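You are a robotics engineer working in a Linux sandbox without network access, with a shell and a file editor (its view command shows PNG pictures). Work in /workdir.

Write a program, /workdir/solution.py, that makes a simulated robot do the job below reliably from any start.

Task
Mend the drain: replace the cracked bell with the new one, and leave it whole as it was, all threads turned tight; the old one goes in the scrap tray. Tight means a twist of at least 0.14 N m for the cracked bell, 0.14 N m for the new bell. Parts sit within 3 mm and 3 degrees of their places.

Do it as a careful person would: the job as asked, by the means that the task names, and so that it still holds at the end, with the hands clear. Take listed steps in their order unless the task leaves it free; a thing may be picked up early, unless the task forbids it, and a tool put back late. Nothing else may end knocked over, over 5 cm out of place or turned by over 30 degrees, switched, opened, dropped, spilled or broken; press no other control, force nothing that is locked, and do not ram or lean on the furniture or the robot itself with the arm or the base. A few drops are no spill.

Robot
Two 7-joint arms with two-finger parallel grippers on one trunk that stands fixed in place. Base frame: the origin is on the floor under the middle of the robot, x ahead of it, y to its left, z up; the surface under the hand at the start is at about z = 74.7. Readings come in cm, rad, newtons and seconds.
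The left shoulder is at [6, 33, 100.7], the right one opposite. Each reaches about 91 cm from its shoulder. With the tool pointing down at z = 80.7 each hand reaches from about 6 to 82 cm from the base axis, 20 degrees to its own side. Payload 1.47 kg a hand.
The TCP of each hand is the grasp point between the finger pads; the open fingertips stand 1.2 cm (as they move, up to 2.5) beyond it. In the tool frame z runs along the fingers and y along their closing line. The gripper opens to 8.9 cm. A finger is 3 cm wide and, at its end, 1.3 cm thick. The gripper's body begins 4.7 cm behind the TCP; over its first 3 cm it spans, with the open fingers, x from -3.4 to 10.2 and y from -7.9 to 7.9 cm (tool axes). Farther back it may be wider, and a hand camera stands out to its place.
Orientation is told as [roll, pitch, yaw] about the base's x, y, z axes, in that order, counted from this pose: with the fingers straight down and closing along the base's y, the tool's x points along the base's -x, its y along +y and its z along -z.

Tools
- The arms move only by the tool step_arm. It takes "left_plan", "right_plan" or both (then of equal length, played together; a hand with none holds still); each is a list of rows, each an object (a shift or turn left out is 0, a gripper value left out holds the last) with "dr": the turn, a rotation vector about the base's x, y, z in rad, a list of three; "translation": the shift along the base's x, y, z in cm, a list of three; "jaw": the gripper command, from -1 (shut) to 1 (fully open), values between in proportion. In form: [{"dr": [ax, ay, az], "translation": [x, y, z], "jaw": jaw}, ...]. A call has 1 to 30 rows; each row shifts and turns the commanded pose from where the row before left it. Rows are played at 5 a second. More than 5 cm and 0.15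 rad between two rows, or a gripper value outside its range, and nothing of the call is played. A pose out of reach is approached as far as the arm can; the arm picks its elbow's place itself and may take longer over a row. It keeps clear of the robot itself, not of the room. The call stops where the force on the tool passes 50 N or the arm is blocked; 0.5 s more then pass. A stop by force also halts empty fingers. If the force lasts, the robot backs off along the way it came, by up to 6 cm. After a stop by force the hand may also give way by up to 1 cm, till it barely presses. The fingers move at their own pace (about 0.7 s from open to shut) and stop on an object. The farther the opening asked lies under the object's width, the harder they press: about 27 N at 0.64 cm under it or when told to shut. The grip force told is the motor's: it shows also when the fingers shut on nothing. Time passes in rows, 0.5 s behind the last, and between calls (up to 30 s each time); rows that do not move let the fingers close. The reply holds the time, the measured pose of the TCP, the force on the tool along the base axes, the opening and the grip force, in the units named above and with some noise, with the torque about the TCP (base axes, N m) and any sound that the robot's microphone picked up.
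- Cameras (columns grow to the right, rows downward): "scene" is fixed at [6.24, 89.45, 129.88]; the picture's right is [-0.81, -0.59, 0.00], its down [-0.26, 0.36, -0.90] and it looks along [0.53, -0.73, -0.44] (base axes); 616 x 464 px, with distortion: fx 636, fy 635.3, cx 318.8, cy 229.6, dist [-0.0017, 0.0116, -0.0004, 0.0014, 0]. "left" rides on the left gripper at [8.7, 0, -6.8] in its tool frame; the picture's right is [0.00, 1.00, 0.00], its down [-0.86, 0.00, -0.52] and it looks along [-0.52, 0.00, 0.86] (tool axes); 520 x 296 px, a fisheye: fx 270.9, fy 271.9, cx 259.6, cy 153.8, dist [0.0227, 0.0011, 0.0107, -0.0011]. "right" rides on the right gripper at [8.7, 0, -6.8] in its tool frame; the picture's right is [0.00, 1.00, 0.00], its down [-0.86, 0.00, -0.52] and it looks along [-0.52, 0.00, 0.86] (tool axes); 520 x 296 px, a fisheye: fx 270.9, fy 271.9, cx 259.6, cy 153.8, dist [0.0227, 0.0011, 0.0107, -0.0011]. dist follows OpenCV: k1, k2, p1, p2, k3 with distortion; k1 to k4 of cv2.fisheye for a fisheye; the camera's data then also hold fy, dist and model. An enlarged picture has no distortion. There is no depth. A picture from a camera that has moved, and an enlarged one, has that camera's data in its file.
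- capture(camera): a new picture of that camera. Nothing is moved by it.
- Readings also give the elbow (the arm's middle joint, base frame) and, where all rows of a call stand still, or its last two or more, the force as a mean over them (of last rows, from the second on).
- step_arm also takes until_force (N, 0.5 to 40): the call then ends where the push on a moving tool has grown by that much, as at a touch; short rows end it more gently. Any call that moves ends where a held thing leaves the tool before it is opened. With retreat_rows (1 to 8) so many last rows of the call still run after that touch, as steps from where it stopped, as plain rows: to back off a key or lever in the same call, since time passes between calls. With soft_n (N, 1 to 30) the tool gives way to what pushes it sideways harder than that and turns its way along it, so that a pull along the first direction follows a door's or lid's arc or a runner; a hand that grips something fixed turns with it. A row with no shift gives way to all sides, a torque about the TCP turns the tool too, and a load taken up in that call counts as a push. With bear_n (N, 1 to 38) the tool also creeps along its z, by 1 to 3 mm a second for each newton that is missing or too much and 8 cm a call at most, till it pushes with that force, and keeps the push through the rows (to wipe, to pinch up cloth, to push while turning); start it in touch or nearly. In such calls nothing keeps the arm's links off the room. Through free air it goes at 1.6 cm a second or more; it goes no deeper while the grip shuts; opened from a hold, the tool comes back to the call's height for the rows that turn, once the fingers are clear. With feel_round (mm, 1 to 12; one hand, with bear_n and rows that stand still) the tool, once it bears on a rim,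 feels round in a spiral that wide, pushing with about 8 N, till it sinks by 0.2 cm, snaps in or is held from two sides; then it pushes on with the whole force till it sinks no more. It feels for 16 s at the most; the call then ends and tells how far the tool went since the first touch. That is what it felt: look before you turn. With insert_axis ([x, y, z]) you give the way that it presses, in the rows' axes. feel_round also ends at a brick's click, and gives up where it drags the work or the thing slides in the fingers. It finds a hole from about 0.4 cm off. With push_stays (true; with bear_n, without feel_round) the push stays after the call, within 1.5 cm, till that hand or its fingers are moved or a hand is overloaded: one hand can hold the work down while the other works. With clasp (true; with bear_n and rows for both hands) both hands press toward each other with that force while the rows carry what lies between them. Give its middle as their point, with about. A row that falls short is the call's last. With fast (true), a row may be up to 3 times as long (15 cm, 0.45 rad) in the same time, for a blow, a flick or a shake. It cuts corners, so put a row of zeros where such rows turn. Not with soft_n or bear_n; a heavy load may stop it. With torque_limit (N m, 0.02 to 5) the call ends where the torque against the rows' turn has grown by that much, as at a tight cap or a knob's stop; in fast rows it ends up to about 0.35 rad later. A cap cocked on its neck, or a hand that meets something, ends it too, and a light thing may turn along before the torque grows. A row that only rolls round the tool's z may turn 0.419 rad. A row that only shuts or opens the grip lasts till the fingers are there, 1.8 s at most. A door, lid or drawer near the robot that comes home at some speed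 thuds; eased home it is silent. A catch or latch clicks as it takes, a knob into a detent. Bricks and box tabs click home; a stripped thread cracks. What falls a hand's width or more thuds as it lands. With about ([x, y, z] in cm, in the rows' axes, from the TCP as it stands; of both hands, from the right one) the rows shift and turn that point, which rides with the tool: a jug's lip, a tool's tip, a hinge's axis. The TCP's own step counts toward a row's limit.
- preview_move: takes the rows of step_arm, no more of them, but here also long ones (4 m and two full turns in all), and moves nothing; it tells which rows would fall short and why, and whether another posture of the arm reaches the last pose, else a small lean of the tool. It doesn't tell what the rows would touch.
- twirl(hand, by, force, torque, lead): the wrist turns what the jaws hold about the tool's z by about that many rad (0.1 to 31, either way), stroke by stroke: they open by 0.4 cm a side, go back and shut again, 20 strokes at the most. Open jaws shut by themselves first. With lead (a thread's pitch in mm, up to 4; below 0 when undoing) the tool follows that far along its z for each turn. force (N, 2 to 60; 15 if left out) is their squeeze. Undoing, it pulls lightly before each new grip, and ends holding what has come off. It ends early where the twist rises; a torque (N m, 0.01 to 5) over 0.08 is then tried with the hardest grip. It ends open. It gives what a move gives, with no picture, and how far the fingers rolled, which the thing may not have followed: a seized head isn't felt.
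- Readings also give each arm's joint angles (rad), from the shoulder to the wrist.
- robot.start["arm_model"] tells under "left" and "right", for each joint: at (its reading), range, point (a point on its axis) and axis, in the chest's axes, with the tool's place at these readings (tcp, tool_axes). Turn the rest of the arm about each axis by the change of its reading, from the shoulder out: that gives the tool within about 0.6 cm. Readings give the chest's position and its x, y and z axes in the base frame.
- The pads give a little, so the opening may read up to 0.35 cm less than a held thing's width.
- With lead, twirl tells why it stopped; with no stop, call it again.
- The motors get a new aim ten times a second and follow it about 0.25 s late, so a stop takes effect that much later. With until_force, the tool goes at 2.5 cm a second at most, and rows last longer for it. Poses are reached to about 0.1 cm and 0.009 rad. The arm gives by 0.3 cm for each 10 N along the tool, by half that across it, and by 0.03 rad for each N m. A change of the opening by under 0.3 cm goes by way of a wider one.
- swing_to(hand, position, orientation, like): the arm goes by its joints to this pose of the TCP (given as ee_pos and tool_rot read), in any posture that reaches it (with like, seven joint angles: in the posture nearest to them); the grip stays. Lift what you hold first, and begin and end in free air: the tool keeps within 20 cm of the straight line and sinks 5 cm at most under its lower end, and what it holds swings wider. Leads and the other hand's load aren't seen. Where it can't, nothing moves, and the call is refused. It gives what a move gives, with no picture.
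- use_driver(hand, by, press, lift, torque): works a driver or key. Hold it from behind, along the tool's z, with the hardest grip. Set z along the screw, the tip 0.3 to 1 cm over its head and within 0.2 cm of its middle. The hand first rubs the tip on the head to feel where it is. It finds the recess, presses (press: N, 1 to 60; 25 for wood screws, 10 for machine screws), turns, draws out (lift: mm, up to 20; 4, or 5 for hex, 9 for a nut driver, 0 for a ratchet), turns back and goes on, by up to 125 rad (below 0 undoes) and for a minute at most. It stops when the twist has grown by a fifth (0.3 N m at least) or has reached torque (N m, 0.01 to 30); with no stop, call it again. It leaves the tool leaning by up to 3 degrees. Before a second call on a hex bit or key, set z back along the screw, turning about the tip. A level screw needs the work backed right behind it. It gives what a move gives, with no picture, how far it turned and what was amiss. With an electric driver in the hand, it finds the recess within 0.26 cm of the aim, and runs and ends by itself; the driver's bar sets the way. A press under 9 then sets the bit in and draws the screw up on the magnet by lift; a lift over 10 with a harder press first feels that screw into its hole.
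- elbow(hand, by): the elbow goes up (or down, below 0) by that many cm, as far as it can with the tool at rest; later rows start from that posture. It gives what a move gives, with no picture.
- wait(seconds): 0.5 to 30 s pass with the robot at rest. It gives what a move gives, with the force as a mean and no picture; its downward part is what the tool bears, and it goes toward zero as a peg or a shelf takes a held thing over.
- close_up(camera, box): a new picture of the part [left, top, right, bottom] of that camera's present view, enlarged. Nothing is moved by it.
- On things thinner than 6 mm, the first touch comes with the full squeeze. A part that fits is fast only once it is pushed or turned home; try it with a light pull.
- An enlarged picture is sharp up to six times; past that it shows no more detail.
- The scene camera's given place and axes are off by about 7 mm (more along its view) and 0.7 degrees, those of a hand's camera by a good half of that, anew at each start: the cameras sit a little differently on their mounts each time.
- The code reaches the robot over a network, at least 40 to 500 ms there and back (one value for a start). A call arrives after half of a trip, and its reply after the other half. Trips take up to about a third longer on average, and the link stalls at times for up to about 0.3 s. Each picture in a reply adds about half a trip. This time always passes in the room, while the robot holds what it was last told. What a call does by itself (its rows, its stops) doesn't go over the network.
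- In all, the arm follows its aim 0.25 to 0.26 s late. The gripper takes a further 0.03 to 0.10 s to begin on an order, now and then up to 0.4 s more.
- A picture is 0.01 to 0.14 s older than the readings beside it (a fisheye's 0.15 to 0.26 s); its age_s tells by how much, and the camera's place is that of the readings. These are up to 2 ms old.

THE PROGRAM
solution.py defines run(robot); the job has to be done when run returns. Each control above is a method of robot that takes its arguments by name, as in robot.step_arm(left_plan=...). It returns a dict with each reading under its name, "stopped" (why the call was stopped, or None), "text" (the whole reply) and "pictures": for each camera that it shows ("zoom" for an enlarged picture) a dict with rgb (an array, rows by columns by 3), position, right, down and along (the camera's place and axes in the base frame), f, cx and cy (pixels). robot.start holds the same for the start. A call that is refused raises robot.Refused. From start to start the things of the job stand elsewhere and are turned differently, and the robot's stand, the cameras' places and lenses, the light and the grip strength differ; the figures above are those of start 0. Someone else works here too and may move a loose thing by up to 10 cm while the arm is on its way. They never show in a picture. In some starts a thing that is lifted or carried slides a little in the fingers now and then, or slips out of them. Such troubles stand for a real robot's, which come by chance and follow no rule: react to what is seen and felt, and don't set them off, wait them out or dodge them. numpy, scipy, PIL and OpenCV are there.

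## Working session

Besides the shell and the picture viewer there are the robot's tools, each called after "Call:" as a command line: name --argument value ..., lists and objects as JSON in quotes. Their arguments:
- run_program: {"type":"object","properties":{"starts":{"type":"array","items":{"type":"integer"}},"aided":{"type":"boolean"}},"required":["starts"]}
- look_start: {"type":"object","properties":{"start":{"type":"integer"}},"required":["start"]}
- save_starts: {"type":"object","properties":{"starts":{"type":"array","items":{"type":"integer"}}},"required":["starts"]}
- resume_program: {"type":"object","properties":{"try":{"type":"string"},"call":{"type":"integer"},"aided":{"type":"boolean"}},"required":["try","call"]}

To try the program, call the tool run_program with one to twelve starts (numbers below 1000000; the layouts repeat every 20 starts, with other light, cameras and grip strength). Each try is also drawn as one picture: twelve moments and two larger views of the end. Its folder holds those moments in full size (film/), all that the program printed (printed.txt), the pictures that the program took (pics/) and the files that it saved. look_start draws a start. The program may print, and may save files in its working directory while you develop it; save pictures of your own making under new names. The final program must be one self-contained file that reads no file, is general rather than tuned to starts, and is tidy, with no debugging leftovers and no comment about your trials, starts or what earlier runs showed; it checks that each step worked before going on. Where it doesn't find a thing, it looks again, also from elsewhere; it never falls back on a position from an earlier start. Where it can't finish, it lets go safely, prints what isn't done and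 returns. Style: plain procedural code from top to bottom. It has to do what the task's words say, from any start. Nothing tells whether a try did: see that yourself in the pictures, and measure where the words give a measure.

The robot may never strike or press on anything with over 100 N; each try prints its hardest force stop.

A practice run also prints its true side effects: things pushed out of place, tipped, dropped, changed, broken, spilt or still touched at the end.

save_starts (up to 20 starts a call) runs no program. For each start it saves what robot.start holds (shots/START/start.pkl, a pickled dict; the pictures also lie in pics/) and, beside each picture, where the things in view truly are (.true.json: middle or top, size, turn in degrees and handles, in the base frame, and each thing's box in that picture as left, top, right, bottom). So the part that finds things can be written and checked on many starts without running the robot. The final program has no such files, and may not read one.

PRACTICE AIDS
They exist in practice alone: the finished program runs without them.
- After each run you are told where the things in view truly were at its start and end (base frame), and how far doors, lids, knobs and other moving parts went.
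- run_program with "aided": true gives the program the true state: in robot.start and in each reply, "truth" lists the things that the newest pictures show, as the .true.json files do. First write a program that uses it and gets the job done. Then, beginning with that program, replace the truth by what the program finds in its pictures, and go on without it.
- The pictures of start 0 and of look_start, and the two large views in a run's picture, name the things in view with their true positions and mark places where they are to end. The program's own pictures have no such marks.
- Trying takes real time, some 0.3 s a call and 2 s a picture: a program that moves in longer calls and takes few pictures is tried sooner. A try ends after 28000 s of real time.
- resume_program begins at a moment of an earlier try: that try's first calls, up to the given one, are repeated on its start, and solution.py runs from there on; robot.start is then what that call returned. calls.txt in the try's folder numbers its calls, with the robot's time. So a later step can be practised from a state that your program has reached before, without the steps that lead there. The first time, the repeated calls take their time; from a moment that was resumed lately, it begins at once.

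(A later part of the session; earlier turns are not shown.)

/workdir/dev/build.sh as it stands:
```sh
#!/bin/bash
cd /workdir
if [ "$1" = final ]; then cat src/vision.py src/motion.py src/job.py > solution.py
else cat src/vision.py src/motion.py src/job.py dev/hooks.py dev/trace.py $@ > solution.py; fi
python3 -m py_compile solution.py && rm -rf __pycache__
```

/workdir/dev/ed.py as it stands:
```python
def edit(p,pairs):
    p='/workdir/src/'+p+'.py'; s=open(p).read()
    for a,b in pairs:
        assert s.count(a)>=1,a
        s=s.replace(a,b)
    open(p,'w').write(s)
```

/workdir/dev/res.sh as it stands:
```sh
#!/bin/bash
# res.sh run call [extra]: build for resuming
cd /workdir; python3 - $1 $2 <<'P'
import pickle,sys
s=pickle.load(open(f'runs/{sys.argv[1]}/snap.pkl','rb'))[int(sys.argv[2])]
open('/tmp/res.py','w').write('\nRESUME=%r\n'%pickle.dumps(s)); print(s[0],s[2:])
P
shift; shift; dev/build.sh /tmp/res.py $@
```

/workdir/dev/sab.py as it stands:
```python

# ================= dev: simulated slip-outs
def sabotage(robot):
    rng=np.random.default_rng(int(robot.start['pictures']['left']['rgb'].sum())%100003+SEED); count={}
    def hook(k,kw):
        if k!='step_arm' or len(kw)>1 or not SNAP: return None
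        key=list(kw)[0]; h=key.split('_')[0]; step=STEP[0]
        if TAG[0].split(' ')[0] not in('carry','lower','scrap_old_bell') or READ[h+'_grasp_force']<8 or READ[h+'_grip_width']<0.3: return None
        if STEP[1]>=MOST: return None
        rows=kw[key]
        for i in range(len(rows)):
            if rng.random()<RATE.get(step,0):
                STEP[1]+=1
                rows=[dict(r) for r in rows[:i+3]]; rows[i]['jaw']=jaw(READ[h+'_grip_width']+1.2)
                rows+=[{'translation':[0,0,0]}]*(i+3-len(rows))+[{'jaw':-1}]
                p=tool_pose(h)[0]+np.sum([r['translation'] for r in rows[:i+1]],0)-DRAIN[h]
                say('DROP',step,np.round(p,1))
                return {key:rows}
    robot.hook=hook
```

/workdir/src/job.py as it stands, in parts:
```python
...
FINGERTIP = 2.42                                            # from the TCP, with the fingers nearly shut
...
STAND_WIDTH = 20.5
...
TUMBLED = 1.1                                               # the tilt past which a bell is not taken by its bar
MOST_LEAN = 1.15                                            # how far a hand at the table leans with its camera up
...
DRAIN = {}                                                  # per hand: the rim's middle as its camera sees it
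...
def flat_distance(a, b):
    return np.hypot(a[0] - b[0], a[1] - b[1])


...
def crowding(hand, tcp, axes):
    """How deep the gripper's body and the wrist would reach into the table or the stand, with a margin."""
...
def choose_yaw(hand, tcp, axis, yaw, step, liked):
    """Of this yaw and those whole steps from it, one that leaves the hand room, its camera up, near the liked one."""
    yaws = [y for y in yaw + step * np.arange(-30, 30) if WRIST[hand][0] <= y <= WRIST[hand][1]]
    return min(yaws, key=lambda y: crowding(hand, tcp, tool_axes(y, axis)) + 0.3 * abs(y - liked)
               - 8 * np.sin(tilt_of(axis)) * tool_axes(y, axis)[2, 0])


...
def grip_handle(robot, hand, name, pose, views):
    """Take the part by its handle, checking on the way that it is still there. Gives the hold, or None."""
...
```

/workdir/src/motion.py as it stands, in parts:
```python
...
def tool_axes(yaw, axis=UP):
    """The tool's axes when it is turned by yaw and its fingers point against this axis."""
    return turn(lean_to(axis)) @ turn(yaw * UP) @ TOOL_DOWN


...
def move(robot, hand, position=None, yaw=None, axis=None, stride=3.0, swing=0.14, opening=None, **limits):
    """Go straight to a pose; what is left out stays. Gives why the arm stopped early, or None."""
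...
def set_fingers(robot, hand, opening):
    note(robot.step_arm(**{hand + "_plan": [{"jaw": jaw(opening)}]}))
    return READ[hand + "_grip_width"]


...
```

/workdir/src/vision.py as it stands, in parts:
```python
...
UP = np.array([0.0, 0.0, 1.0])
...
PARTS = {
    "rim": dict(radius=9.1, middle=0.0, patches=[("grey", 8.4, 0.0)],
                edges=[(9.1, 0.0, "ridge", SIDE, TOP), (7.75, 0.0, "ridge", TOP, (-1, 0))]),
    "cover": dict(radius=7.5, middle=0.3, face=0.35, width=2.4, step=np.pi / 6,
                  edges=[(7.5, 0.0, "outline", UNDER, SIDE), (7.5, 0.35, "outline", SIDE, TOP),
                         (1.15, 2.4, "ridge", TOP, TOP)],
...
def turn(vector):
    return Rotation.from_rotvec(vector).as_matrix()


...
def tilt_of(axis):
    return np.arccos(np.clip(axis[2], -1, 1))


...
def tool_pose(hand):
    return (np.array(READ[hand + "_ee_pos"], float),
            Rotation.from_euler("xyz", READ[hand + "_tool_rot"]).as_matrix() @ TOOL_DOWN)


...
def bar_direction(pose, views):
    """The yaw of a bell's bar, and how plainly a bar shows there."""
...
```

Call:
run_program --starts '[22,24,26,29]' --aided true

```text
start 22: the program ran to its end; ended at 813 s after 469 calls; force stops 0; side effects: none; picture: runs/022_start22/film.png
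truly, at the start (base frame, cm): strainer basket middle [45.0, 10.0, 85.2], turned -90.0 degrees; slotted drain cover middle [45.0, 10.0, 87.9], turned -90.0 degrees; new bell middle [41.0, -15.7, 77.1], turned 151.0 degrees; trap scrap top [63.6, -8.8, 75.1], turned -57.0 degrees
truly, at the end (base frame, cm): strainer basket middle [35.1, 31.0, 76.0], turned -90.0 degrees; slotted drain cover middle [51.0, 36.9, 75.9], turned -90.0 degrees; new bell middle [33.1, -8.0, 77.1], turned -180.0 degrees; cracked bell middle [62.6, -9.2, 77.5], turned 0.0 degrees; trap scrap top [63.6, -8.8, 75.1], turned -57.0 degrees; round bean tin middle [40.0, 46.0, 75.8], turned -90.0 degrees; green gift box right inner wall middle [42.0, 57.9, 74.8], turned to 0.0 degrees (shut 90.0, open 0.0); green gift box right wall top middle [42.0, 61.3, 74.8], turned to 0.0 degrees (shut 90.0, open 0.0); green gift box right outer wall middle [42.0, 64.7, 74.8], turned to -0.0 degrees (shut 90.0, open 0.0); green gift box right front ear middle [33.3, 65.7, 74.8], turned to -0.0 degrees (shut 90.0, open 0.0); green gift box right back ear middle [50.6, 65.7, 74.8], turned to 0.0 degrees (shut 90.0, open 0.0); leaflet middle [70.4, 33.5, 88.0], turned -92.0 degrees; brass finial middle [34.5, -38.5, 75.7], turned 90.0 degrees; brass finial middle [41.0, -38.5, 75.7], turned 90.0 degrees; green gift box right lid wing middle [59.6, 66.4, 74.8], turned to 0.0 degrees (shut 90.0, open 0.0)
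truly, parts that move: green gift box right inner wall turns from 90 (shut) to 0 (open) degrees: 0 at the start, 0 to 0 on the way, 0 at the end; green gift box right wall top turns from 90 (shut) to 0 (open) degrees: 0 at the start, 0 to 0 on the way, 0 at the end; green gift box right outer wall turns from 90 (shut) to 0 (open) degrees: -0 at the start, -0 to -0 on the way, -0 at the end; green gift box right back ear turns from 90 (shut) to 0 (open) degrees: 0 at the start, 0 to 0 on the way, 0 at the end; green gift box right lid wing turns from 90 (shut) to 0 (open) degrees: 0 at the start, 0 to 0 on the way, 0 at the end; green gift box right front ear turns from 90 (shut) to 0 (open) degrees: -0 at the start, -0 to -0 on the way, -0 at the end; green gift box back wall turns from 90 (shut) to 0 (open) degrees: -0 at the start, -0 to -0 on the way, -0 at the end; green gift box lid turns from 90 (shut) to 0 (open) degrees: -0 at the start, -0 to -0 on the way, -0 at the end
The drain is mended.

start 24: the program ran to its end; ended at 1554 s after 658 calls; force stops 1, the hardest at 50 N; side effects: trap bell old was dropped, not set down; picture: runs/022_start24/film.png
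truly, at the start (base frame, cm): strainer basket middle [40.0, 10.0, 85.2], turned -90.0 degrees; slotted drain cover middle [40.0, 10.0, 87.9], turned -90.0 degrees; new bell middle [28.0, -8.0, 77.1], turned -172.0 degrees; trap scrap top [53.9, -13.4, 75.1], turned -127.0 degrees; scrap tray middle [53.9, -13.4, 76.2], turned -127.0 degrees; brass finial middle [42.5, -38.5, 75.7], turned 90.0 degrees; brass finial middle [49.0, -38.5, 75.7], turned 90.0 degrees; brass finial middle [36.0, -38.5, 75.7], turned 90.0 degrees; brass finial middle [29.5, -38.5, 75.7], turned 90.0 degrees; leaflet middle [62.2, 30.4, 88.0], turned -89.0 degrees
truly, at the end (base frame, cm): strainer basket middle [29.1, 30.0, 76.0], turned -91.0 degrees; slotted drain cover middle [44.0, 36.2, 75.9], turned -90.0 degrees; new bell middle [36.0, -17.9, 77.1], turned 0.0 degrees; cracked bell middle [44.4, -5.4, 77.1], turned 3.0 degrees; trap scrap top [53.9, -13.4, 75.1], turned -127.0 degrees; green gift box right front ear middle [28.4, 65.7, 74.8], turned to -0.0 degrees (shut 90.0, open 0.0); green gift box right outer wall middle [37.0, 64.7, 74.8], turned to -0.0 degrees (shut 90.0, open 0.0); green gift box right wall top middle [37.0, 61.3, 74.8], turned to 0.0 degrees (shut 90.0, open 0.0); green gift box front wall middle [28.2, 77.0, 74.8], turned to 0.0 degrees (shut 90.0, open 0.0); green gift box middle [37.0, 77.0, 74.8], turned -90.0 degrees; green gift box right inner wall middle [37.0, 57.9, 74.8], turned to 0.0 degrees (shut 90.0, open 0.0); green gift box right back ear middle [45.6, 65.7, 74.8], turned to 0.0 degrees (shut 90.0, open 0.0); green gift box back wall middle [45.8, 77.0, 74.8], turned to -0.0 degrees (shut 90.0, open 0.0); brass finial middle [29.5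, -38.5, 75.7], turned 90.0 degrees; brass finial middle [36.0, -38.5, 75.7], turned 90.0 degrees; green gift box left front ear middle [28.4, 88.3, 74.8], turned to -0.0 degrees (shut 90.0, open 0.0)
truly, parts that move: green gift box right inner wall turns from 90 (shut) to 0 (open) degrees: 0 at the start, 0 to 0 on the way, 0 at the end; green gift box right wall top turns from 90 (shut) to 0 (open) degrees: 0 at the start, 0 to 0 on the way, 0 at the end; green gift box right outer wall turns from 90 (shut) to 0 (open) degrees: -0 at the start, -0 to -0 on the way, -0 at the end; green gift box right back ear turns from 90 (shut) to 0 (open) degrees: 0 at the start, 0 to 0 on the way, 0 at the end; green gift box right lid wing turns from 90 (shut) to 0 (open) degrees: 0 at the start, 0 to 0 on the way, 0 at the end; green gift box right front ear turns from 90 (shut) to 0 (open) degrees: -0 at the start, -0 to -0 on the way, -0 at the end; green gift box front wall turns from 90 (shut) to 0 (open) degrees: 0 at the start, 0 to 0 on the way, 0 at the end; green gift box back wall turns from 90 (shut) to 0 (open) degrees: -0 at the start, -0 to -0 on the way, -0 at the end
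The drain is mended.

start 26: the program ran to its end; ended at 1694 s after 733 calls; force stops 0; side effects: trap bell old was dropped, not set down; picture: runs/022_start26/film.png
truly, at the start (base frame, cm): strainer basket middle [45.0, 5.0, 85.2], turned -90.0 degrees; slotted drain cover middle [45.0, 5.0, 87.9], turned -90.0 degrees; new bell middle [37.1, -17.8, 77.1], turned -153.0 degrees; trap scrap top [54.9, -18.8, 75.1], turned -71.0 degrees; scrap tray middle [54.9, -18.8, 76.2], turned -71.0 degrees; brass finial middle [34.5, -43.5, 75.7], turned 90.0 degrees; brass finial middle [41.0, -43.5, 75.7], turned 90.0 degrees; leaflet middle [68.3, 20.3, 88.0], turned -87.0 degrees; brass finial middle [47.5, -43.5, 75.7], turned 90.0 degrees
truly, at the end (base frame, cm): strainer basket middle [34.1, 24.9, 76.0], turned -90.0 degrees; slotted drain cover middle [50.1, 28.0, 75.9], turned -90.0 degrees; new bell middle [32.0, -10.1, 77.1], turned 0.0 degrees; cracked bell middle [55.6, -19.4, 77.5], turned -1.0 degrees; green gift box front wall middle [33.2, 72.0, 74.8], turned to 0.0 degrees (shut 90.0, open 0.0); green gift box middle [42.0, 72.0, 74.8], turned -90.0 degrees; green gift box right front ear middle [33.4, 60.7, 74.8], turned to -0.0 degrees (shut 90.0, open 0.0); green gift box right outer wall middle [42.0, 59.7, 74.8], turned to -0.0 degrees (shut 90.0, open 0.0); green gift box right wall top middle [42.0, 56.3, 74.8], turned to 0.0 degrees (shut 90.0, open 0.0); green gift box back wall middle [50.8, 72.0, 74.8], turned to -0.0 degrees (shut 90.0, open 0.0); green gift box right inner wall middle [42.0, 52.9, 74.8], turned to 0.0 degrees (shut 90.0, open 0.0); green gift box right back ear middle [50.6, 60.7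, 74.8], turned to 0.0 degrees (shut 90.0, open 0.0); green gift box left front ear middle [33.4, 83.3, 74.8], turned to -0.0 degrees (shut 90.0, open 0.0); green gift box left outer wall middle [42.0, 84.3, 74.8], turned to -0.0 degrees (shut 90.0, open 0.0); green gift box left back ear middle [50.6, 83.3, 74.8], turned to 0.0 degrees (shut 90.0, open 0.0); green gift box left wall top middle [42.0, 87.7, 74.8], turned to 0.0 degrees (shut 90.0, open 0.0)
truly, parts that move: green gift box right inner wall turns from 90 (shut) to 0 (open) degrees: 0 at the start, 0 to 0 on the way, 0 at the end; green gift box right wall top turns from 90 (shut) to 0 (open) degrees: 0 at the start, 0 to 0 on the way, 0 at the end; green gift box right outer wall turns from 90 (shut) to 0 (open) degrees: -0 at the start, -0 to -0 on the way, -0 at the end; green gift box right back ear turns from 90 (shut) to 0 (open) degrees: 0 at the start, 0 to 0 on the way, 0 at the end; green gift box right lid wing turns from 90 (shut) to 0 (open) degrees: 0 at the start, 0 to 0 on the way, 0 at the end; green gift box right front ear turns from 90 (shut) to 0 (open) degrees: -0 at the start, -0 to -0 on the way, -0 at the end; green gift box front wall turns from 90 (shut) to 0 (open) degrees: 0 at the start, 0 to 0 on the way, 0 at the end; green gift box back wall turns from 90 (shut) to 0 (open) degrees: -0 at the start, -0 to -0 on the way, -0 at the end
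The drain is mended.

start 29: the program ran to its end; ended at 1082 s after 514 calls; force stops 0; side effects: none; picture: runs/022_start29/film.png
truly, at the start (base frame, cm): strainer basket middle [40.0, 10.0, 85.2], turned -90.0 degrees; slotted drain cover middle [40.0, 10.0, 87.9], turned -90.0 degrees; new bell middle [32.5, -14.2, 77.1], turned -155.0 degrees; trap scrap top [61.6, -10.4, 75.1], turned -109.0 degrees; brass finial middle [42.5, -38.5, 75.7], turned 90.0 degrees; scrap tray middle [61.6, -10.4, 76.2], turned -109.0 degrees; brass finial middle [36.0, -38.5, 75.7], turned 90.0 degrees; brass finial middle [49.0, -38.5, 75.7], turned 90.0 degrees; brass finial middle [29.5, -38.5, 75.7], turned 90.0 degrees
truly, at the end (base frame, cm): strainer basket middle [31.1, 32.9, 76.0], turned -90.0 degrees; slotted drain cover middle [49.9, 33.0, 75.9], turned -90.0 degrees; new bell middle [46.1, -12.0, 77.1], turned 0.0 degrees; cracked bell middle [61.2, -10.0, 77.5], turned 0.0 degrees; trap scrap top [61.6, -10.4, 75.1], turned -109.0 degrees; green gift box right front ear middle [28.3, 65.7, 74.8], turned to -0.0 degrees (shut 90.0, open 0.0); green gift box right outer wall middle [37.0, 64.7, 74.8], turned to -0.0 degrees (shut 90.0, open 0.0); green gift box right wall top middle [37.0, 61.3, 74.8], turned to 0.0 degrees (shut 90.0, open 0.0); green gift box front wall middle [28.2, 77.0, 74.8], turned to 0.0 degrees (shut 90.0, open 0.0); green gift box middle [37.0, 77.0, 74.8], turned -90.0 degrees; green gift box right inner wall middle [37.0, 57.9, 74.8], turned to 0.0 degrees (shut 90.0, open 0.0); green gift box right back ear middle [45.6, 65.7, 74.8], turned to 0.0 degrees (shut 90.0, open 0.0); green gift box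 back wall middle [45.8, 77.0, 74.8], turned to -0.0 degrees (shut 90.0, open 0.0); scrap tray middle [61.6, -10.4, 76.2], turned -109.0 degrees; green gift box left front ear middle [28.3, 88.3, 74.8], turned to -0.0 degrees (shut 90.0, open 0.0); green gift box left outer wall middle [37.0, 89.3, 74.8], turned to -0.0 degrees (shut 90.0, open 0.0)
truly, parts that move: green gift box right inner wall turns from 90 (shut) to 0 (open) degrees: 0 at the start, 0 to 0 on the way, 0 at the end; green gift box right wall top turns from 90 (shut) to 0 (open) degrees: 0 at the start, 0 to 0 on the way, 0 at the end; green gift box right outer wall turns from 90 (shut) to 0 (open) degrees: -0 at the start, -0 to -0 on the way, -0 at the end; green gift box right back ear turns from 90 (shut) to 0 (open) degrees: 0 at the start, 0 to 0 on the way, 0 at the end; green gift box right lid wing turns from 90 (shut) to 0 (open) degrees: 0 at the start, 0 to 0 on the way, 0 at the end; green gift box right front ear turns from 90 (shut) to 0 (open) degrees: -0 at the start, -0 to -0 on the way, -0 at the end; green gift box front wall turns from 90 (shut) to 0 (open) degrees: 0 at the start, 0 to 0 on the way, 0 at the end; green gift box back wall turns from 90 (shut) to 0 (open) degrees: -0 at the start, -0 to -0 on the way, -0 at the end
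The drain is mended.
```

```bash
cd /workdir; python3 dev/sum.py 022 | grep -v '^   ' | sed 's/ |/\n  |/g' | cut -c1-1100; grep -h "50 N\|passed" runs/022_start24/out.txt | cut -c1-300 | head
```

```text
022_start22 The drain is mended.
  |cover h
  |baske h
  |scrap h
  |fit_n h DROP[ -4. -25.7 -5.1] {t0 e0.2 T [ -4. -25.8 -10.4] t0} h
  |bell h
  |fit_n h h DROP[ 0.2 -0.2 5.8] lower=X {t0 e0.1 T [ 0. -0.1 -5.8] t0} h
  |bell h
  |fit_n h DROP[-0.2 -0.1 3.3] lower=X {t0 e0.1 T [ 0. -0.1 -5.8] t0} h
  |bell h
022_start24 The drain is mended.
  |cover h
  |baske h
  |scrap h DROP[ 4.5 -16.4  7.9] {t0 e0.2 T [ 4.3 -15.3 -10.5] t0} grip_handle=X {t73 e27.3 T [ 4.3 -15.3 -10.5] t0} grip_tumbled=X {t0 e0.2 T [ 4.3 -15.3 -10.5] t0} grip_handle=X {t0 e0.2 T [ 4.3 -15.3 -10.5] t0} grip_handle=X {t8 e0.3 T [ 4.3 -15.3 -10.5] t0} grip_handle=X scrap_old_bell=X
  |fit_n {t0 e0.2 T [-12.1 -17.9 -10.5] t0} h DROP[-0.  0.1 6.3] lower=X {t0 e0.2 T [-0.1 0.1 -5.9] t0} h unscrew=X h
  |bell h
  |fit_n h
  |bell h
  |fit_n h DROP[ -3.7 -25.8  7.9] {t0 e0.2 T [ -4.1 -30.9 -10.5] t0} h
  |bell h
022_start26 The drain is mended.
  |cover h
  |baske h
  |scrap h DROP[ 10. -24.4  6.3] lower=X {t0 e0.2 T [ 10.3 -24.3 -10. ] t0}
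  |fit_n h DROP[ -3.6 -10.3  7.9] {t148 e0.1 T [ -2.4 -23. -10.4] t149} t {t90 e0.2 T [-10.3 -23. -9.1] t90} grip_tumbled=X {t90 e0.1 T [-10.2 -23.1 -9.1] t90} grip_tumbled=X {t90 e0.2 T [-10.6 -23.1 -9.1] t90} grip_tumbled=X {t90 e0.2 T [ -9.5 -23.3 -9.1] t90} grip_tumbled=X {t89 e0.1 T [ -9.3 -23.6 -9.1] t90} grip_tumbled=X {t90 e0.2 T [ -9.3 -23.7 -9.1] t90} grip_tumbled=X {t89 e0.3 T [ -5. -24.4 -9.1] t90} t -1.84 {t0 e0.2 T [-10.1 -24. -10.4] t0} h
  |bell h
  |fit_n h DROP[-13.1 -15.  -5. ] {t0 e0.2 T [-13. -15. -10.4] t0} h
  |bell h
  |fit_n h DROP[-11.4 -13.2  7.9] {t0 e0.2 T [-12.3 -14.7 -10.4] t0} h
  |bell h
022_start29 The drain is mended.
  |cover h
  |baske h
  |scrap h DROP[ 5.5 -7.9 7.9] {t0 e0.2 T [ 4.7 -6.1 2.4] t0} h
  |fit_n h DROP[ -4.4 -14.7  7.8] {t0 e0.2 T [ -4.3 -14.6 -10.4] t0} h
  |bell h
  |fit_n h DROP[ 0.1 -0.1 7.9] {t0 e0.2 T [-0.1 -0. -5.8] t0} h
  |bell h
  |fit_n h DROP[ 6. -22. -5.] {t0 e0.2 T [ 6. -22. -10.4] t0} h
  |bell h
  #222 r 1  t 575.6 [34.83, 21.52, 87.94] [-0.003, -0.002, -1.571] F [-1.0, -0.2, 0.8] Tz 0.0 w 0.0 ['stopped in row 1 (right hand): the force on the tool passed its limit at 50 N (the readings are from after the stop); the commanded pose is now the measured one']
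```

```bash
cd /workdir; awk '/^DROP scrap/{f=1} /^< scrap/{if(f)exit} f' runs/022_start24/out.txt | grep -v " pic \|^ bar\| 2 v spread\| tray" | cut -c1-210 | head -75
```

```text
DROP scrap_old_bell [  4.5 -16.4   7.9]
  #130 r 10  t 179.9 [45.88, -11.09, 95.31] [0.0, 0.002, 0.018] F [-0.1, 0.7, 0.1] Tz 0.03 w 0.03 ['heard: thud']
< carry False
> let_go 
  #131 r 1  t 180.9 [45.88, -11.09, 95.31] [0.0, 0.002, 0.018] F [-0.4, -0.2, -0.2] Tz 0.0 w 2.2 
  #132 r 4  t 182.2 [46.0, -11.08, 102.43] [0.002, 0.0, 0.018] F [-0.4, -0.2, -0.3] Tz -0.03 w 2.2 
< let_go None
> find cracked bell
 at call 132
  #133 r 2  t 183.3 [40.76, -11.0, 100.53] [0.0, 0.003, 0.0] F [0.1, 0.4, -0.7] Tz -0.02 w 2.2 
  #136 r 4  t 186.1 [37.05, -20.19, 103.83] [0.002, 0.003, 0.0] F [0.0, 0.7, -0.1] Tz -0.02 w 2.2 
  #139 r 5  t 217.4 [30.87, -10.16, 100.28] [-0.007, -0.002, -0.002] F [0.5, 0.7, 0.1] Tz 0.0 w 2.2 
  #142 r 4  t 219.9 [27.1, -19.02, 103.74] [0.002, -0.005, -0.002] F [-0.1, -0.2, -0.1] Tz -0.03 w 2.2 
  #145 r 11  t 247.3 [35.26, 10.21, 100.62] [0.0, 0.005, -0.002] F [0.9, -0.1, 0.0] Tz -0.01 w 2.2 
  #148 r 4  t 250.0 [30.86, 0.71, 103.47] [0.003, 0.0, -0.002] F [-0.3, 0.0, 0.3] Tz 0.04 w 2.2 
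  #151 r 11  t 279.1 [31.03, -30.09, 100.5] [0.002, -0.004, 0.0] F [0.4, 0.0, 0.8] Tz 0.01 w 2.2 
  #154 r 4  t 281.6 [27.14, -39.01, 103.78] [0.0, -0.004, 0.0] F [-0.1, 0.1, 0.5] Tz 0.0 w 2.2 
  #157 r 13  t 308.1 [49.32, -10.07, 100.45] [0.0, 0.007, 0.0] F [0.5, -0.4, 0.2] Tz -0.01 w 2.2 
  #160 r 4  t 310.6 [44.9, -18.92, 103.5] [0.0, -0.004, 0.002] F [-0.6, 0.5, -0.9] Tz 0.01 w 2.2 
  #163 l 1  t 335.0 [32.21, 42.98, 104.7] [0.0, 0.0, -0.001] F [-0.1, -0.3, 0.3] Tz -0.01 w 3.75 
  #164 l 7  t 336.9 [32.19, 62.95, 104.82] [-0.001, -0.002, -0.005] F [0.4, -0.4, 0.7] Tz 0.03 w 3.75 
  #165 r 17  t 341.1 [30.91, 29.97, 100.47] [0.003, 0.004, 0.0] F [-0.2, 0.1, -1.4] Tz -0.01 w 2.2 
  #168 l 1  t 343.1 [32.16, 63.0, 104.77] [0.0, 0.0, -0.004] F [0.6, 0.1, -0.2] Tz 0.0 w 3.75 
  #169 l 3  t 344.4 [32.02, 68.5, 104.65] [-0.002, 0.002, 0.004] F [-0.1, -0.8, 1.1] Tz -0.01 w 3.75 ['left hand out of reach, approached as far as the arm can: row 3 (row 3: joint 7 at its end (1 is at the sho
  #170 r 4  t 345.1 [30.95, 29.96, 100.5] [0.003, 0.004, 0.002] F [0.3, -0.2, -0.6] Tz -0.01 w 2.2 ['right hand out of reach, approached as far as the arm can: row 1 (row 1: the arm is stretched; short by 2.6 c
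< find ok tilt 0 err 0.2 TRUE [  4.3 -15.3 -10.5] tilt 0
> grip_handle cracked bell
  #173 r 13  t 375.2 [44.47, -5.5, 96.58] [0.003, 0.002, 0.1] F [-0.2, 0.0, -0.4] Tz -0.02 w 3.42 
  #174 r 4  t 376.6 [44.44, -5.45, 86.48] [-0.005, -0.005, 0.107] F [0.1, -0.5, 0.1] Tz -0.04 w 3.42 
 search cracked bell 1 v spread [1.0, 1.0, 1.0] sway 0.00 -> [44.48 -5.49 74.77] tilt 0.0 score 0.51 err [ 0.08 -0.09  0.07] ttilt 0 tyaw 3.0
  #177 r 2 {'until_force': 5} t 380.9 [44.47, -5.48, 83.67] [-0.003, -0.004, 0.089] F [-1.0, -0.8, 1.0] Tz 0.06 w 3.42 ['TOUCH']
  #178 r 4  t 382.2 [44.51, -5.66, 90.69] [-0.003, -0.005, 0.089] F [0.2, 0.2, -0.3] Tz 0.01 w 3.42 
< grip_handle None
> find cracked bell
 at call 178
  #179 r 2  t 383.2 [44.44, -5.63, 96.61] [-0.005, -0.005, 0.089] F [0.5, -0.5, 0.3] Tz 0.0 w 3.42 
  #180 r 3  t 384.3 [39.61, -5.61, 100.48] [0.002, 0.0, 0.006] F [-0.9, -1.0, 0.7] Tz 0.01 w 3.42 
  #183 r 4  t 387.0 [35.32, -14.66, 103.58] [0.003, -0.002, -0.003] F [0.5, -0.2, -0.2] Tz -0.01 w 3.42 
  #186 r 3  t 413.2 [31.08, -10.01, 100.55] [0.0, 0.0, -0.003] F [-0.1, 0.0, -0.1] Tz 0.01 w 3.42 
  #189 r 4  t 415.8 [27.06, -19.1, 103.66] [0.005, -0.002, -0.004] F [-0.3, -0.1, -0.2] Tz -0.03 w 3.42 
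  #192 r 11  t 443.5 [35.16, 10.09, 100.37] [-0.002, 0.002, 0.005] F [-0.6, -0.2, 0.0] Tz -0.03 w 3.42 
  #195 r 4  t 446.1 [30.99, 0.92, 103.78] [0.0, 0.0, 0.005] F [0.0, 0.2, -0.2] Tz 0.02 w 3.42 
  #198 r 11  t 474.9 [31.05, -30.28, 100.63] [-0.001, -0.004, -0.004] F [-0.5, 0.0, 0.1] Tz 0.0 w 3.42 
  #201 r 4  t 477.5 [27.0, -39.05, 103.5] [0.005, 0.002, -0.002] F [1.3, -0.5, -0.5] Tz -0.03 w 3.42 
  #204 r 13  t 506.6 [49.38, -9.93, 100.51] [-0.004, -0.004, 0.005] F [-0.1, 0.6, 0.4] Tz 0.0 w 3.42 
  #207 r 4  t 509.2 [45.03, -19.26, 103.65] [0.003, 0.003, 0.005] F [-1.5, 0.4, 0.2] Tz -0.04 w 3.42 
  #210 r 18  t 535.1 [30.93, 29.92, 100.44] [0.002, 0.002, -0.005] F [0.1, -0.4, 0.1] Tz -0.01 w 3.42 
  #213 r 4  t 537.1 [30.93, 29.91, 100.41] [0.0, 0.002, -0.005] F [-0.5, -0.1, 0.6] Tz -0.01 w 3.42 ['right hand out of reach, approached as far as the arm can: row 1 (row 1: the arm is stretched; short by 2.6 
< find ok tilt 73 err 27.3 TRUE [  4.3 -15.3 -10.5] tilt 0
> grip_tumbled cracked bell
  #216 r 12  t 567.7 [33.82, 20.4, 96.68] [-0.004, 0.003, -1.579] F [0.7, 0.0, 0.2] Tz 0.01 w 8.88 
  #217 r 3  t 568.9 [33.97, 20.32, 88.8] [0.004, -0.005, -1.578] F [0.3, -0.5, 0.4] Tz -0.03 w 8.88 
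 search cracked bell 1 v spread [1.0, 1.0, 1.0] sway 0.25 -> [34.73 22.79 80.9 ] tilt 68.8 score 0.53 err [-9.67 25.96  4.67] ttilt 0 tyaw 3.0
  #220 r 1  t 571.8 [34.77, 21.25, 87.98] [0.003, -0.005, -1.576] F [-0.2, -0.6, -0.1] Tz 0.0 w 8.88 
  #221 r 16 {'until_force': 4} t 573.4 [34.76, 21.19, 86.72] [0.002, -0.005, -1.578] F [0.4, -0.3, 1.4] Tz 0.03 w 8.88 ['TOUCH']
  #222 r 1  t 575.6 [34.83, 21.52, 87.94] [-0.003, -0.002, -1.571] F [-1.0, -0.2, 0.8] Tz 0.0 w 0.0 ['stopped in row 1 (right hand): the force on the tool passed its limit at 50 N (the readings are from after t
  #223 r 1  t 577.0 [34.73, 21.54, 87.95] [0.0, 0.0, -1.57] F [0.5, 0.3, 0.3] Tz 0.01 w 8.88 
  #224 r 4  t 578.3 [34.67, 21.55, 94.96] [0.002, 0.002, -1.572] F [-0.1, 0.5, -0.4] Tz 0.01 w 8.88 
< grip_tumbled None
> find cracked bell
 at call 224
  #225 r 1  t 579.2 [34.7, 21.49, 96.61] [0.002, 0.0, -1.57] F [0.1, 1.4, -0.8] Tz 0.02 w 8.88 
  #226 r 12  t 582.2 [29.06, 20.29, 100.5] [0.0, 0.001, 0.0] F [-0.3, -0.3, -0.4] Tz -0.06 w 8.88 
  #229 r 4  t 584.8 [25.07, 29.22, 103.44] [-0.002, 0.001, -0.002] F [-0.9, -0.1, 0.1] Tz 0.0 w 8.88 
  #232 r 14  t 615.4 [31.01, -9.78, 100.66] [0.004, 0.002, 0.007] F [0.2, 0.2, 0.6] Tz 0.05 w 8.88 
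  #235 r 4  t 618.0 [27.02, -19.2, 103.62] [-0.003, 0.0, 0.0] F [0.4, 0.9, 0.5] Tz -0.05 w 8.88 
  #238 r 11  t 647.4 [35.17, 9.94, 100.55] [-0.007, 0.002, 0.0] F [0.6, -0.2, 0.4] Tz -0.02 w 8.88 
  #241 r 4  t 650.0 [30.84, 1.01, 103.53] [0.005, -0.004, 0.0] F [-1.5, -0.5, -0.5] Tz 0.02 w 8.88 
  #244 r 11  t 677.0 [31.15, -30.18, 100.53] [0.005, 0.002, -0.002] F [0.0, -0.2, -0.5] Tz 0.0 w 8.88 
  #247 r 4  t 679.6 [27.12, -39.03, 103.62] [0.003, 0.0, 0.0] F [-0.1, -0.8, 0.5] Tz 0.0 w 8.88 
  #250 r 13  t 703.4 [48.89, -9.93, 100.58] [-0.005, -0.003, 0.0] F [-0.5, -0.2, -0.4] Tz 0.02 w 8.88 
  #253 r 4  t 706.1 [45.18, -19.11, 103.6] [0.002, 0.0, 0.002] F [-0.4, 0.4, 0.1] Tz 0.01 w 8.88 
  #256 r 18  t 731.7 [30.97, 29.93, 100.54] [0.002, 0.002, 0.002] F [0.0, 0.7, -0.9] Tz 0.0 w 8.88 
  #259 r 4  t 733.7 [31.01, 29.88, 100.53] [0.002, 0.002, 0.002] F [-0.8, 0.6, -0.3] Tz -0.05 w 8.88 ['right hand out of reach, approached as far as the arm can: row 1 (row 1: the arm is stretched; short by 2.7
< find ok tilt 0 err 0.2 TRUE [  4.3 -15.3 -10.5] tilt 0
```

```bash
cd /workdir; awk '/^> grip_tumbled/{n++} n==2{f=1} n==4{exit} f' runs/022_start26/out.txt | grep -v "^ bar\| 2 v spread\| tray" | cut -c1-210 | head -45; grep -B12 -A3 "< unscrew False" runs/022_start24/out.txt | cut -c1-250
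```

```text
> grip_tumbled new bell
  #242 r 15  t 529.8 [34.53, -15.65, 96.34] [-0.004, -0.421, -1.581] F [0.3, 0.4, 0.0] Tz -0.01 w 8.87 
  #243 r 4  t 531.2 [34.42, -15.59, 86.0] [0.0, -0.421, -1.576] F [-0.2, 0.4, -0.8] Tz 0.02 w 8.87 
 pic 60 right call 245
 search new bell 1 v spread [1.0, 1.0, 1.0] sway 0.25 -> [ 34.56 -20.61  78.37] tilt 90.0 score 0.78 err [-0.03 -0.11 -0.02] ttilt 90 tyaw 180.0
  #246 r 1  t 534.6 [34.61, -16.39, 84.27] [0.0, -0.419, -1.576] F [0.3, -0.4, -0.2] Tz 0.03 w 8.87 
  #247 r 16 {'until_force': 4} t 536.1 [34.7, -16.99, 83.43] [0.002, -0.419, -1.574] F [0.4, 0.5, -1.3] Tz 0.01 w 8.84 ['TOUCH']
  #248 r 1  t 538.0 [34.93, -16.54, 84.08] [0.014, -0.416, -1.583] F [-0.4, 3.4, 13.7] Tz 0.01 w 0.0 
  #249 r 1  t 539.9 [34.92, -16.54, 84.04] [0.014, -0.416, -1.583] F [-0.1, -0.1, -0.3] Tz -0.01 w 8.88 
  #250 r 4  t 541.4 [34.72, -14.14, 89.92] [0.007, -0.42, -1.58] F [0.1, -0.4, 0.6] Tz 0.0 w 8.88 
< grip_tumbled None
> find new bell
 at call 250
  #251 r 3  t 542.6 [34.57, -14.27, 96.29] [0.007, -0.419, -1.58] F [-0.3, 0.7, -0.3] Tz -0.01 w 8.88 
  #252 r 15  t 546.3 [29.67, -20.4, 100.56] [-0.005, -0.004, 0.005] F [-0.3, 0.4, 0.0] Tz 0.0 w 8.88 
 pic 61 right call 254
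  #255 r 4  t 549.0 [25.62, -29.68, 103.61] [0.005, -0.002, -0.002] F [0.5, 0.5, -0.5] Tz 0.05 w 8.88 
 pic 62 right call 257
  #258 r 7  t 573.9 [35.93, -15.08, 100.45] [0.002, 0.002, -0.002] F [-0.4, -0.3, 0.0] Tz -0.02 w 8.88 
 pic 63 right call 260
  #261 r 4  t 576.7 [32.02, -24.0, 103.55] [0.0, 0.004, 0.007] F [0.4, 0.7, 0.1] Tz -0.02 w 8.88 
 pic 64 right call 263
  #264 r 11  t 604.6 [39.83, 4.89, 100.33] [-0.005, -0.003, -0.002] F [-0.3, -0.3, 0.0] Tz 0.02 w 8.88 
 pic 65 right call 266
  #267 r 4  t 607.4 [36.04, -4.08, 103.59] [0.003, 0.003, 0.005] F [0.3, -0.4, 0.0] Tz -0.01 w 8.88 
 pic 66 right call 269
  #270 r 11  t 633.7 [35.85, -34.81, 100.57] [0.002, -0.004, -0.001] F [-0.1, 0.3, -0.3] Tz 0.01 w 8.88 
 pic 67 right call 272
  #273 r 4  t 636.4 [31.94, -44.34, 103.55] [0.002, -0.005, -0.002] F [-0.6, 0.0, -1.2] Tz -0.03 w 8.88 
 pic 68 right call 275
  #276 r 8  t 665.0 [29.61, -20.66, 100.53] [0.0, 0.001, -0.002] F [-0.4, -0.1, 0.2] Tz 0.01 w 8.88 
 pic 69 right call 278
  #279 r 4  t 667.8 [25.59, -29.7, 103.3] [0.005, 0.0, -0.002] F [0.9, -0.7, -0.3] Tz -0.03 w 8.88 
 pic 70 right call 281
< find ok tilt 90 err 0.1 TRUE [-10.2 -23.1  -9.1] tilt 90
> grip_tumbled new bell
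  #282 r 15  t 694.0 [34.93, -15.69, 96.67] [-0.004, -0.422, -1.602] F [-0.6, 0.5, 0.2] Tz 0.0 w 8.88 
  #283 r 4  t 695.4 [34.88, -15.77, 86.15] [-0.002, -0.422, -1.594] F [-0.3, 0.0, 0.4] Tz -0.04 w 8.88 
 pic 71 right call 285
 search new bell 1 v spread [1.0, 1.0, 1.0] sway 0.25 -> [ 34.62 -20.75  78.4 ] tilt 90.0 score 0.75 err [-0.01 -0.15  0.  ] ttilt 90 tyaw 178.0
  #286 r 1  t 698.2 [34.72, -16.64, 84.28] [0.002, -0.419, -1.602] F [-0.4, 1.1, 0.9] Tz -0.01 w 8.88 
  #287 r 15 {'until_force': 4} t 699.8 [34.65, -17.13, 83.24] [0.0, -0.415, -1.602] F [-0.9, -1.0, 0.4] Tz 0.06 w 8.88 ['TOUCH']
  #288 r 1  t 701.5 [34.95, -16.6, 84.07] [0.012, -0.414, -1.601] F [0.2, 2.4, 14.7] Tz -0.01 w 0.0 
  #289 r 1  t 703.5 [34.96, -16.62, 84.08] [0.014, -0.414, -1.601] F [-0.7, 0.1, 1.1] Tz -0.01 w 8.88 
  #290 r 4  t 705.0 [34.68, -14.21, 89.63] [0.003, -0.42, -1.602] F [-0.1, 0.5, -0.3] Tz 0.01 w 8.88 
  #392 r 2 {'until_force': 5} t 1143.2 [40.2, 9.98, 86.43] [0.002, 0.004, -3.12] F [-0.3, 0.1, -0.1] Tz 0.02 w 3.38 
 pic 105 right call 394
 search new bell 1 v spread [1.0, 1.0, 1.0] sway 0.00 -> [40.09  9.99 79.29] tilt 0.0 score 0.68 err [ 0.09 -0.01 -0.01] ttilt 0 tyaw -178.0
  #395 r 1  t 1146.0 [40.03, 10.04, 85.99] [0.002, 0.004, -3.12] F [-0.6, -0.7, -0.3] Tz -0.01 w 3.38 
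  #396 r 7 {'until_force': 3} t 1147.5 [40.05, 10.09, 84.95] [0.002, 0.004, -3.12] F [-0.4, -0.7, 0.6] Tz 0.01 w 3.38 ['TOUCH']
  #397 r 1  t 1148.3 [40.05, 10.1, 85.18] [0.002, 0.004, -3.12] F [-0.8, 0.5, -0.4] Tz -0.01 w 3.38 
  #398 r 1  t 1149.4 [40.07, 10.02, 85.17] [0.003, 0.004, -3.122] F [-1.1, -2.3, 1.3] Tz -0.04 w 1.19 
< grip_handle ok
> unscrew 
  #399 r 17 {'torque_limit': 0.7} t 1150.5 [40.07, 10.02, 85.18] [0.002, 0.002, -3.051] F [0.1, -1.3, -0.1] Tz -0.41 w 1.24 ['stopped in row 3 (right hand): the torque grew by the amount asked; the commanded pose is now the measured one']
  #400 r 4 {'until_force': 6} t 1151.5 [40.07, 10.02, 85.18] [0.002, 0.002, -3.054] F [0.5, -0.9, -0.3] Tz -0.41 w 1.24 ['TOUCH']
  #401 r 4 {'until_force': 6} t 1152.5 [40.07, 10.05, 85.22] [0.0, 0.002, -3.044] F [0.6, 0.0, -0.1] Tz -0.06 w 1.21 ['TOUCH']
< unscrew False
> let_go 
  #402 r 1  t 1153.9 [40.06, 10.04, 85.2] [0.0, 0.002, -3.035] F [0.1, 0.0, 0.2] Tz 0.03 w 3.41 
  #403 r 4  t 1155.2 [39.95, 10.03, 92.25] [0.0, 0.002, -3.035] F [0.2, -0.9, -0.5] Tz -0.02 w 3.41 
```

```bash
cd /workdir/dev; python3 - <<'E'
from ed import edit
edit('job',[
('((-4, 20), (0, 0), (-4, 40), (14, 20), (-4, -20))]\n    for _ in range(8):','((-4, 20), (0, 0), (-4, 40), (14, 20))]\n    for _ in range(7):'),
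('''            best, least = (pose, views), score
''','''            best, least = (pose, views), score + 0.1        # a find farther afield has to be clearly better
'''),
('''    yaw = choose_yaw(hand, tcp, UP, facing, np.pi if tilt < 3.0 else 0.3, facing)
    tip = tilt - np.pi / 2 if tilt > 1.9 else tilt
    if np.cos(yaw - facing) < 0 and tilt < 3.0:             # the wrist can only turn the bell round for now
        tip = 0.0
    lean = turn(yaw * UP) @ turn([0, -np.clip(tip - MOST_LEAN, 0, 0.42), 0]) @ UP
    return {"tcp": tcp, "yaw": yaw, "axis": lean, "opening": 8.9, "widths": (6.5, 7.9), "tip": min(tip, MOST_LEAN),
            "foot": np.array([0, 0, 4.0])}
''','''    on_end = np.sin(tilt) < 0.14
    yaw = choose_yaw(hand, tcp, UP, facing, 0.3 if on_end else np.pi, facing)
    tip = tilt - np.pi / 2 if tilt > 1.9 else min(tilt, MOST_LEAN)
    if np.cos(yaw - facing) < 0 and not on_end:             # from this side the bell can only be turned round
        tip = 0.0
    lean = turn(yaw * UP) @ turn([0, -max(tip - MOST_LEAN, 0), 0]) @ UP
    return {"tcp": tcp, "yaw": yaw, "axis": lean, "opening": 8.9, "widths": (6.5, 7.9), "tip": min(tip, MOST_LEAN),
            "foot": np.array([0, 0, 4.0])}
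'''),
('''    move(robot, hand, grip["tcp"], stride=0.4, until_force=4)
    if not grip["widths"][0] < set_fingers(robot, hand, 0) < grip["widths"][1]:
''','''    move(robot, hand, grip["tcp"], stride=0.4, until_force=4)
    short = np.linalg.norm(tool_pose(hand)[0] - grip["tcp"])
    if short > 1.2 or not grip["widths"][0] < set_fingers(robot, hand, 0) < grip["widths"][1]:
'''),
('''def take(robot, hand, name, pose, views):
    """Grip the part as it lies, and free it if it is a bell on the thread. Gives the hold, or None."""
    if "bell" in name and tilt_of(pose[1]) > TUMBLED:
        return grip_tumbled(robot, hand, name, pose)
    hold = grip_handle(robot, hand, name, pose, views) if tilt_of(pose[1]) < 1.6 else None
''','''def handle_in_reach(hand, name, pose, views):
    """Whether the hand can get at the part's handle as the part lies."""
    foot, axis = pose
    if "bell" not in name:
        return tilt_of(axis) < 1.6
    tcp = foot + (PARTS[name]["face"] + FINGERTIP) * axis
    yaw = choose_yaw(hand, tcp, axis, bar_direction(pose, views)[0], np.pi, 0.0)
    cramped = flat_distance(foot, DRAIN[hand]) > STAND_WIDTH / 2 and crowding(hand, tcp, tool_axes(yaw, axis)) > 3.5
    return tilt_of(axis) < TUMBLED and not cramped


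def take(robot, hand, name, pose, views):
    """Grip the part as it lies, and free it if it is a bell on the thread. Gives the hold, or None."""
    if not handle_in_reach(hand, name, pose, views):
        return grip_body(robot, hand, name, pose) if "bell" in name else None
    hold = grip_handle(robot, hand, name, pose, views)
'''),
('def grip_tumbled','def grip_body'),
('''        if tilt_of(found[0][1]) > TUMBLED and spots is None:''','''        if spots is None and not handle_in_reach(hand, name, *found):'''),
('''"""A grip across a tumbled bell's width, ready to tip it onto its side or from there onto its foot."""''','''"""A grip across a bell's width, ready to tip it from its head onto its side, or from there onto its foot."""'''),
('''"""Lay a tumbled bell on the table, tipped as far towards upright as the hand can."""''','''"""Lay a bell that is held by its body on the table, tipped as far towards upright as the hand can."""'''),
])
E
sed -i 's/grip_tumbled/grip_body/g' trace.py sum.py; cd ..; awk 'length>120{print FILENAME":"FNR": "length}' src/*.py; grep -n "at call" runs/022_start24/out.txt | head -5; grep -n -B3 -A1 "at call" runs/022_start26/out.txt | grep -A3 "tip_tow" | head; dev/res.sh 022_start24 132
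```

```text
29: at call 23
78: at call 52
88: at call 56
136: at call 84
171: at call 110
351-< tip_towards_upright None
352-> find new bell
353: at call 210
354-  #211 r 5  t 373.4 [34.94, -25.22, 96.5] [0.009, 1.042, -1.567] F [-0.2, 0.0, -0.4] Tz -0.02 w 8.88 
--
847-< tip_towards_upright None
848-> find new bell
849: at call 461
850-  #462 r 6  t 1248.1 [35.0, -25.31, 96.35] [0.0, 1.138, -1.569] F [0.5, 0.0, -0.8] Tz -0.02 w 8.86 
132 ('scrap_old_bell', ('right',))
```

Call:
resume_program --try "022_start24" --call 132 --aided true

```text
start 24: the program ran to its end; ended at 225 s after 35 calls; force stops 0; side effects: none; picture: runs/023_start24/film.png
truly, at the start (base frame, cm): strainer basket middle [40.0, 10.0, 85.2], turned -90.0 degrees; slotted drain cover middle [40.0, 10.0, 87.9], turned -90.0 degrees; new bell middle [28.0, -8.0, 77.1], turned -172.0 degrees; trap scrap top [53.9, -13.4, 75.1], turned -127.0 degrees; scrap tray middle [53.9, -13.4, 76.2], turned -127.0 degrees; brass finial middle [42.5, -38.5, 75.7], turned 90.0 degrees; brass finial middle [49.0, -38.5, 75.7], turned 90.0 degrees; brass finial middle [36.0, -38.5, 75.7], turned 90.0 degrees; brass finial middle [29.5, -38.5, 75.7], turned 90.0 degrees; leaflet middle [62.2, 30.4, 88.0], turned -89.0 degrees
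truly, at the end (base frame, cm): strainer basket middle [29.0, 30.0, 76.0], turned -90.0 degrees; slotted drain cover middle [44.0, 36.1, 75.9], turned -90.0 degrees; new bell middle [28.0, -8.0, 77.1], turned -172.0 degrees; cracked bell middle [53.4, -13.4, 77.5], turned 0.0 degrees; trap scrap top [53.9, -13.4, 75.1], turned -127.0 degrees; scrap tray middle [53.9, -13.4, 76.2], turned -127.0 degrees; round bean tin middle [35.0, 46.0, 75.8], turned -90.0 degrees; green gift box right inner wall middle [37.0, 57.9, 74.8], turned to 0.0 degrees (shut 90.0, open 0.0); brass finial middle [49.0, -38.5, 75.7], turned 90.0 degrees; green gift box right wall top middle [37.0, 61.3, 74.8], turned to 0.0 degrees (shut 90.0, open 0.0); brass finial middle [42.5, -38.5, 75.7], turned 90.0 degrees; green gift box right outer wall middle [37.0, 64.7, 74.8], turned to -0.0 degrees (shut 90.0, open 0.0); brass finial middle [36.0, -38.5, 75.7], turned 90.0 degrees; green gift box right front ear middle [28.4, 65.7, 74.8], turned to -0.0 degrees (shut 90.0, open 0.0); leaflet middle [62.2, 30.4, 88.0], turned -89.0 degrees; green gift box right back ear middle [45.6, 65.7, 74.8], turned to 0.0 degrees (shut 90.0, open 0.0)
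truly, parts that move: green gift box right inner wall turns from 90 (shut) to 0 (open) degrees: 0 at the start, 0 to 0 on the way, 0 at the end; green gift box right wall top turns from 90 (shut) to 0 (open) degrees: 0 at the start, 0 to 0 on the way, 0 at the end; green gift box right outer wall turns from 90 (shut) to 0 (open) degrees: -0 at the start, -0 to -0 on the way, -0 at the end; green gift box right back ear turns from 90 (shut) to 0 (open) degrees: 0 at the start, 0 to 0 on the way, 0 at the end; green gift box right lid wing turns from 90 (shut) to 0 (open) degrees: 0 at the start, 0 to 0 on the way, 0 at the end; green gift box right front ear turns from 90 (shut) to 0 (open) degrees: -0 at the start, -0 to -0 on the way, -0 at the end
step: True
```

```bash
cd /workdir; python3 dev/sum.py 023 | head -1 | cut -c1-300; python3 - <<'E'
s=open('dev/sab.py').read()
s=s.replace("            if rng.random()<RATE.get(step,0):","            q=np.abs(tool_pose(h)[0]+np.sum([r['translation'] for r in rows[:i+1]],0)-DRAIN[h])[:2].max()\n            if ZONE[0]<q<ZONE[1] and rng.random()<RATE.get(step,0):")
open('dev/sab.py','w').write(s)
E
cat > /tmp/cfg.py <<'E'

SEED=6; MOST=1; CYCLES=(0,0,3); ZONE=(11.5,16.5)
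RATE={'scrap_old_bell':0.7,'fit_new_bell':0.7}
E
dev/build.sh dev/sab.py dev/loop.py /tmp/cfg.py
```

```text
023_start24 step: True |scrap h
```

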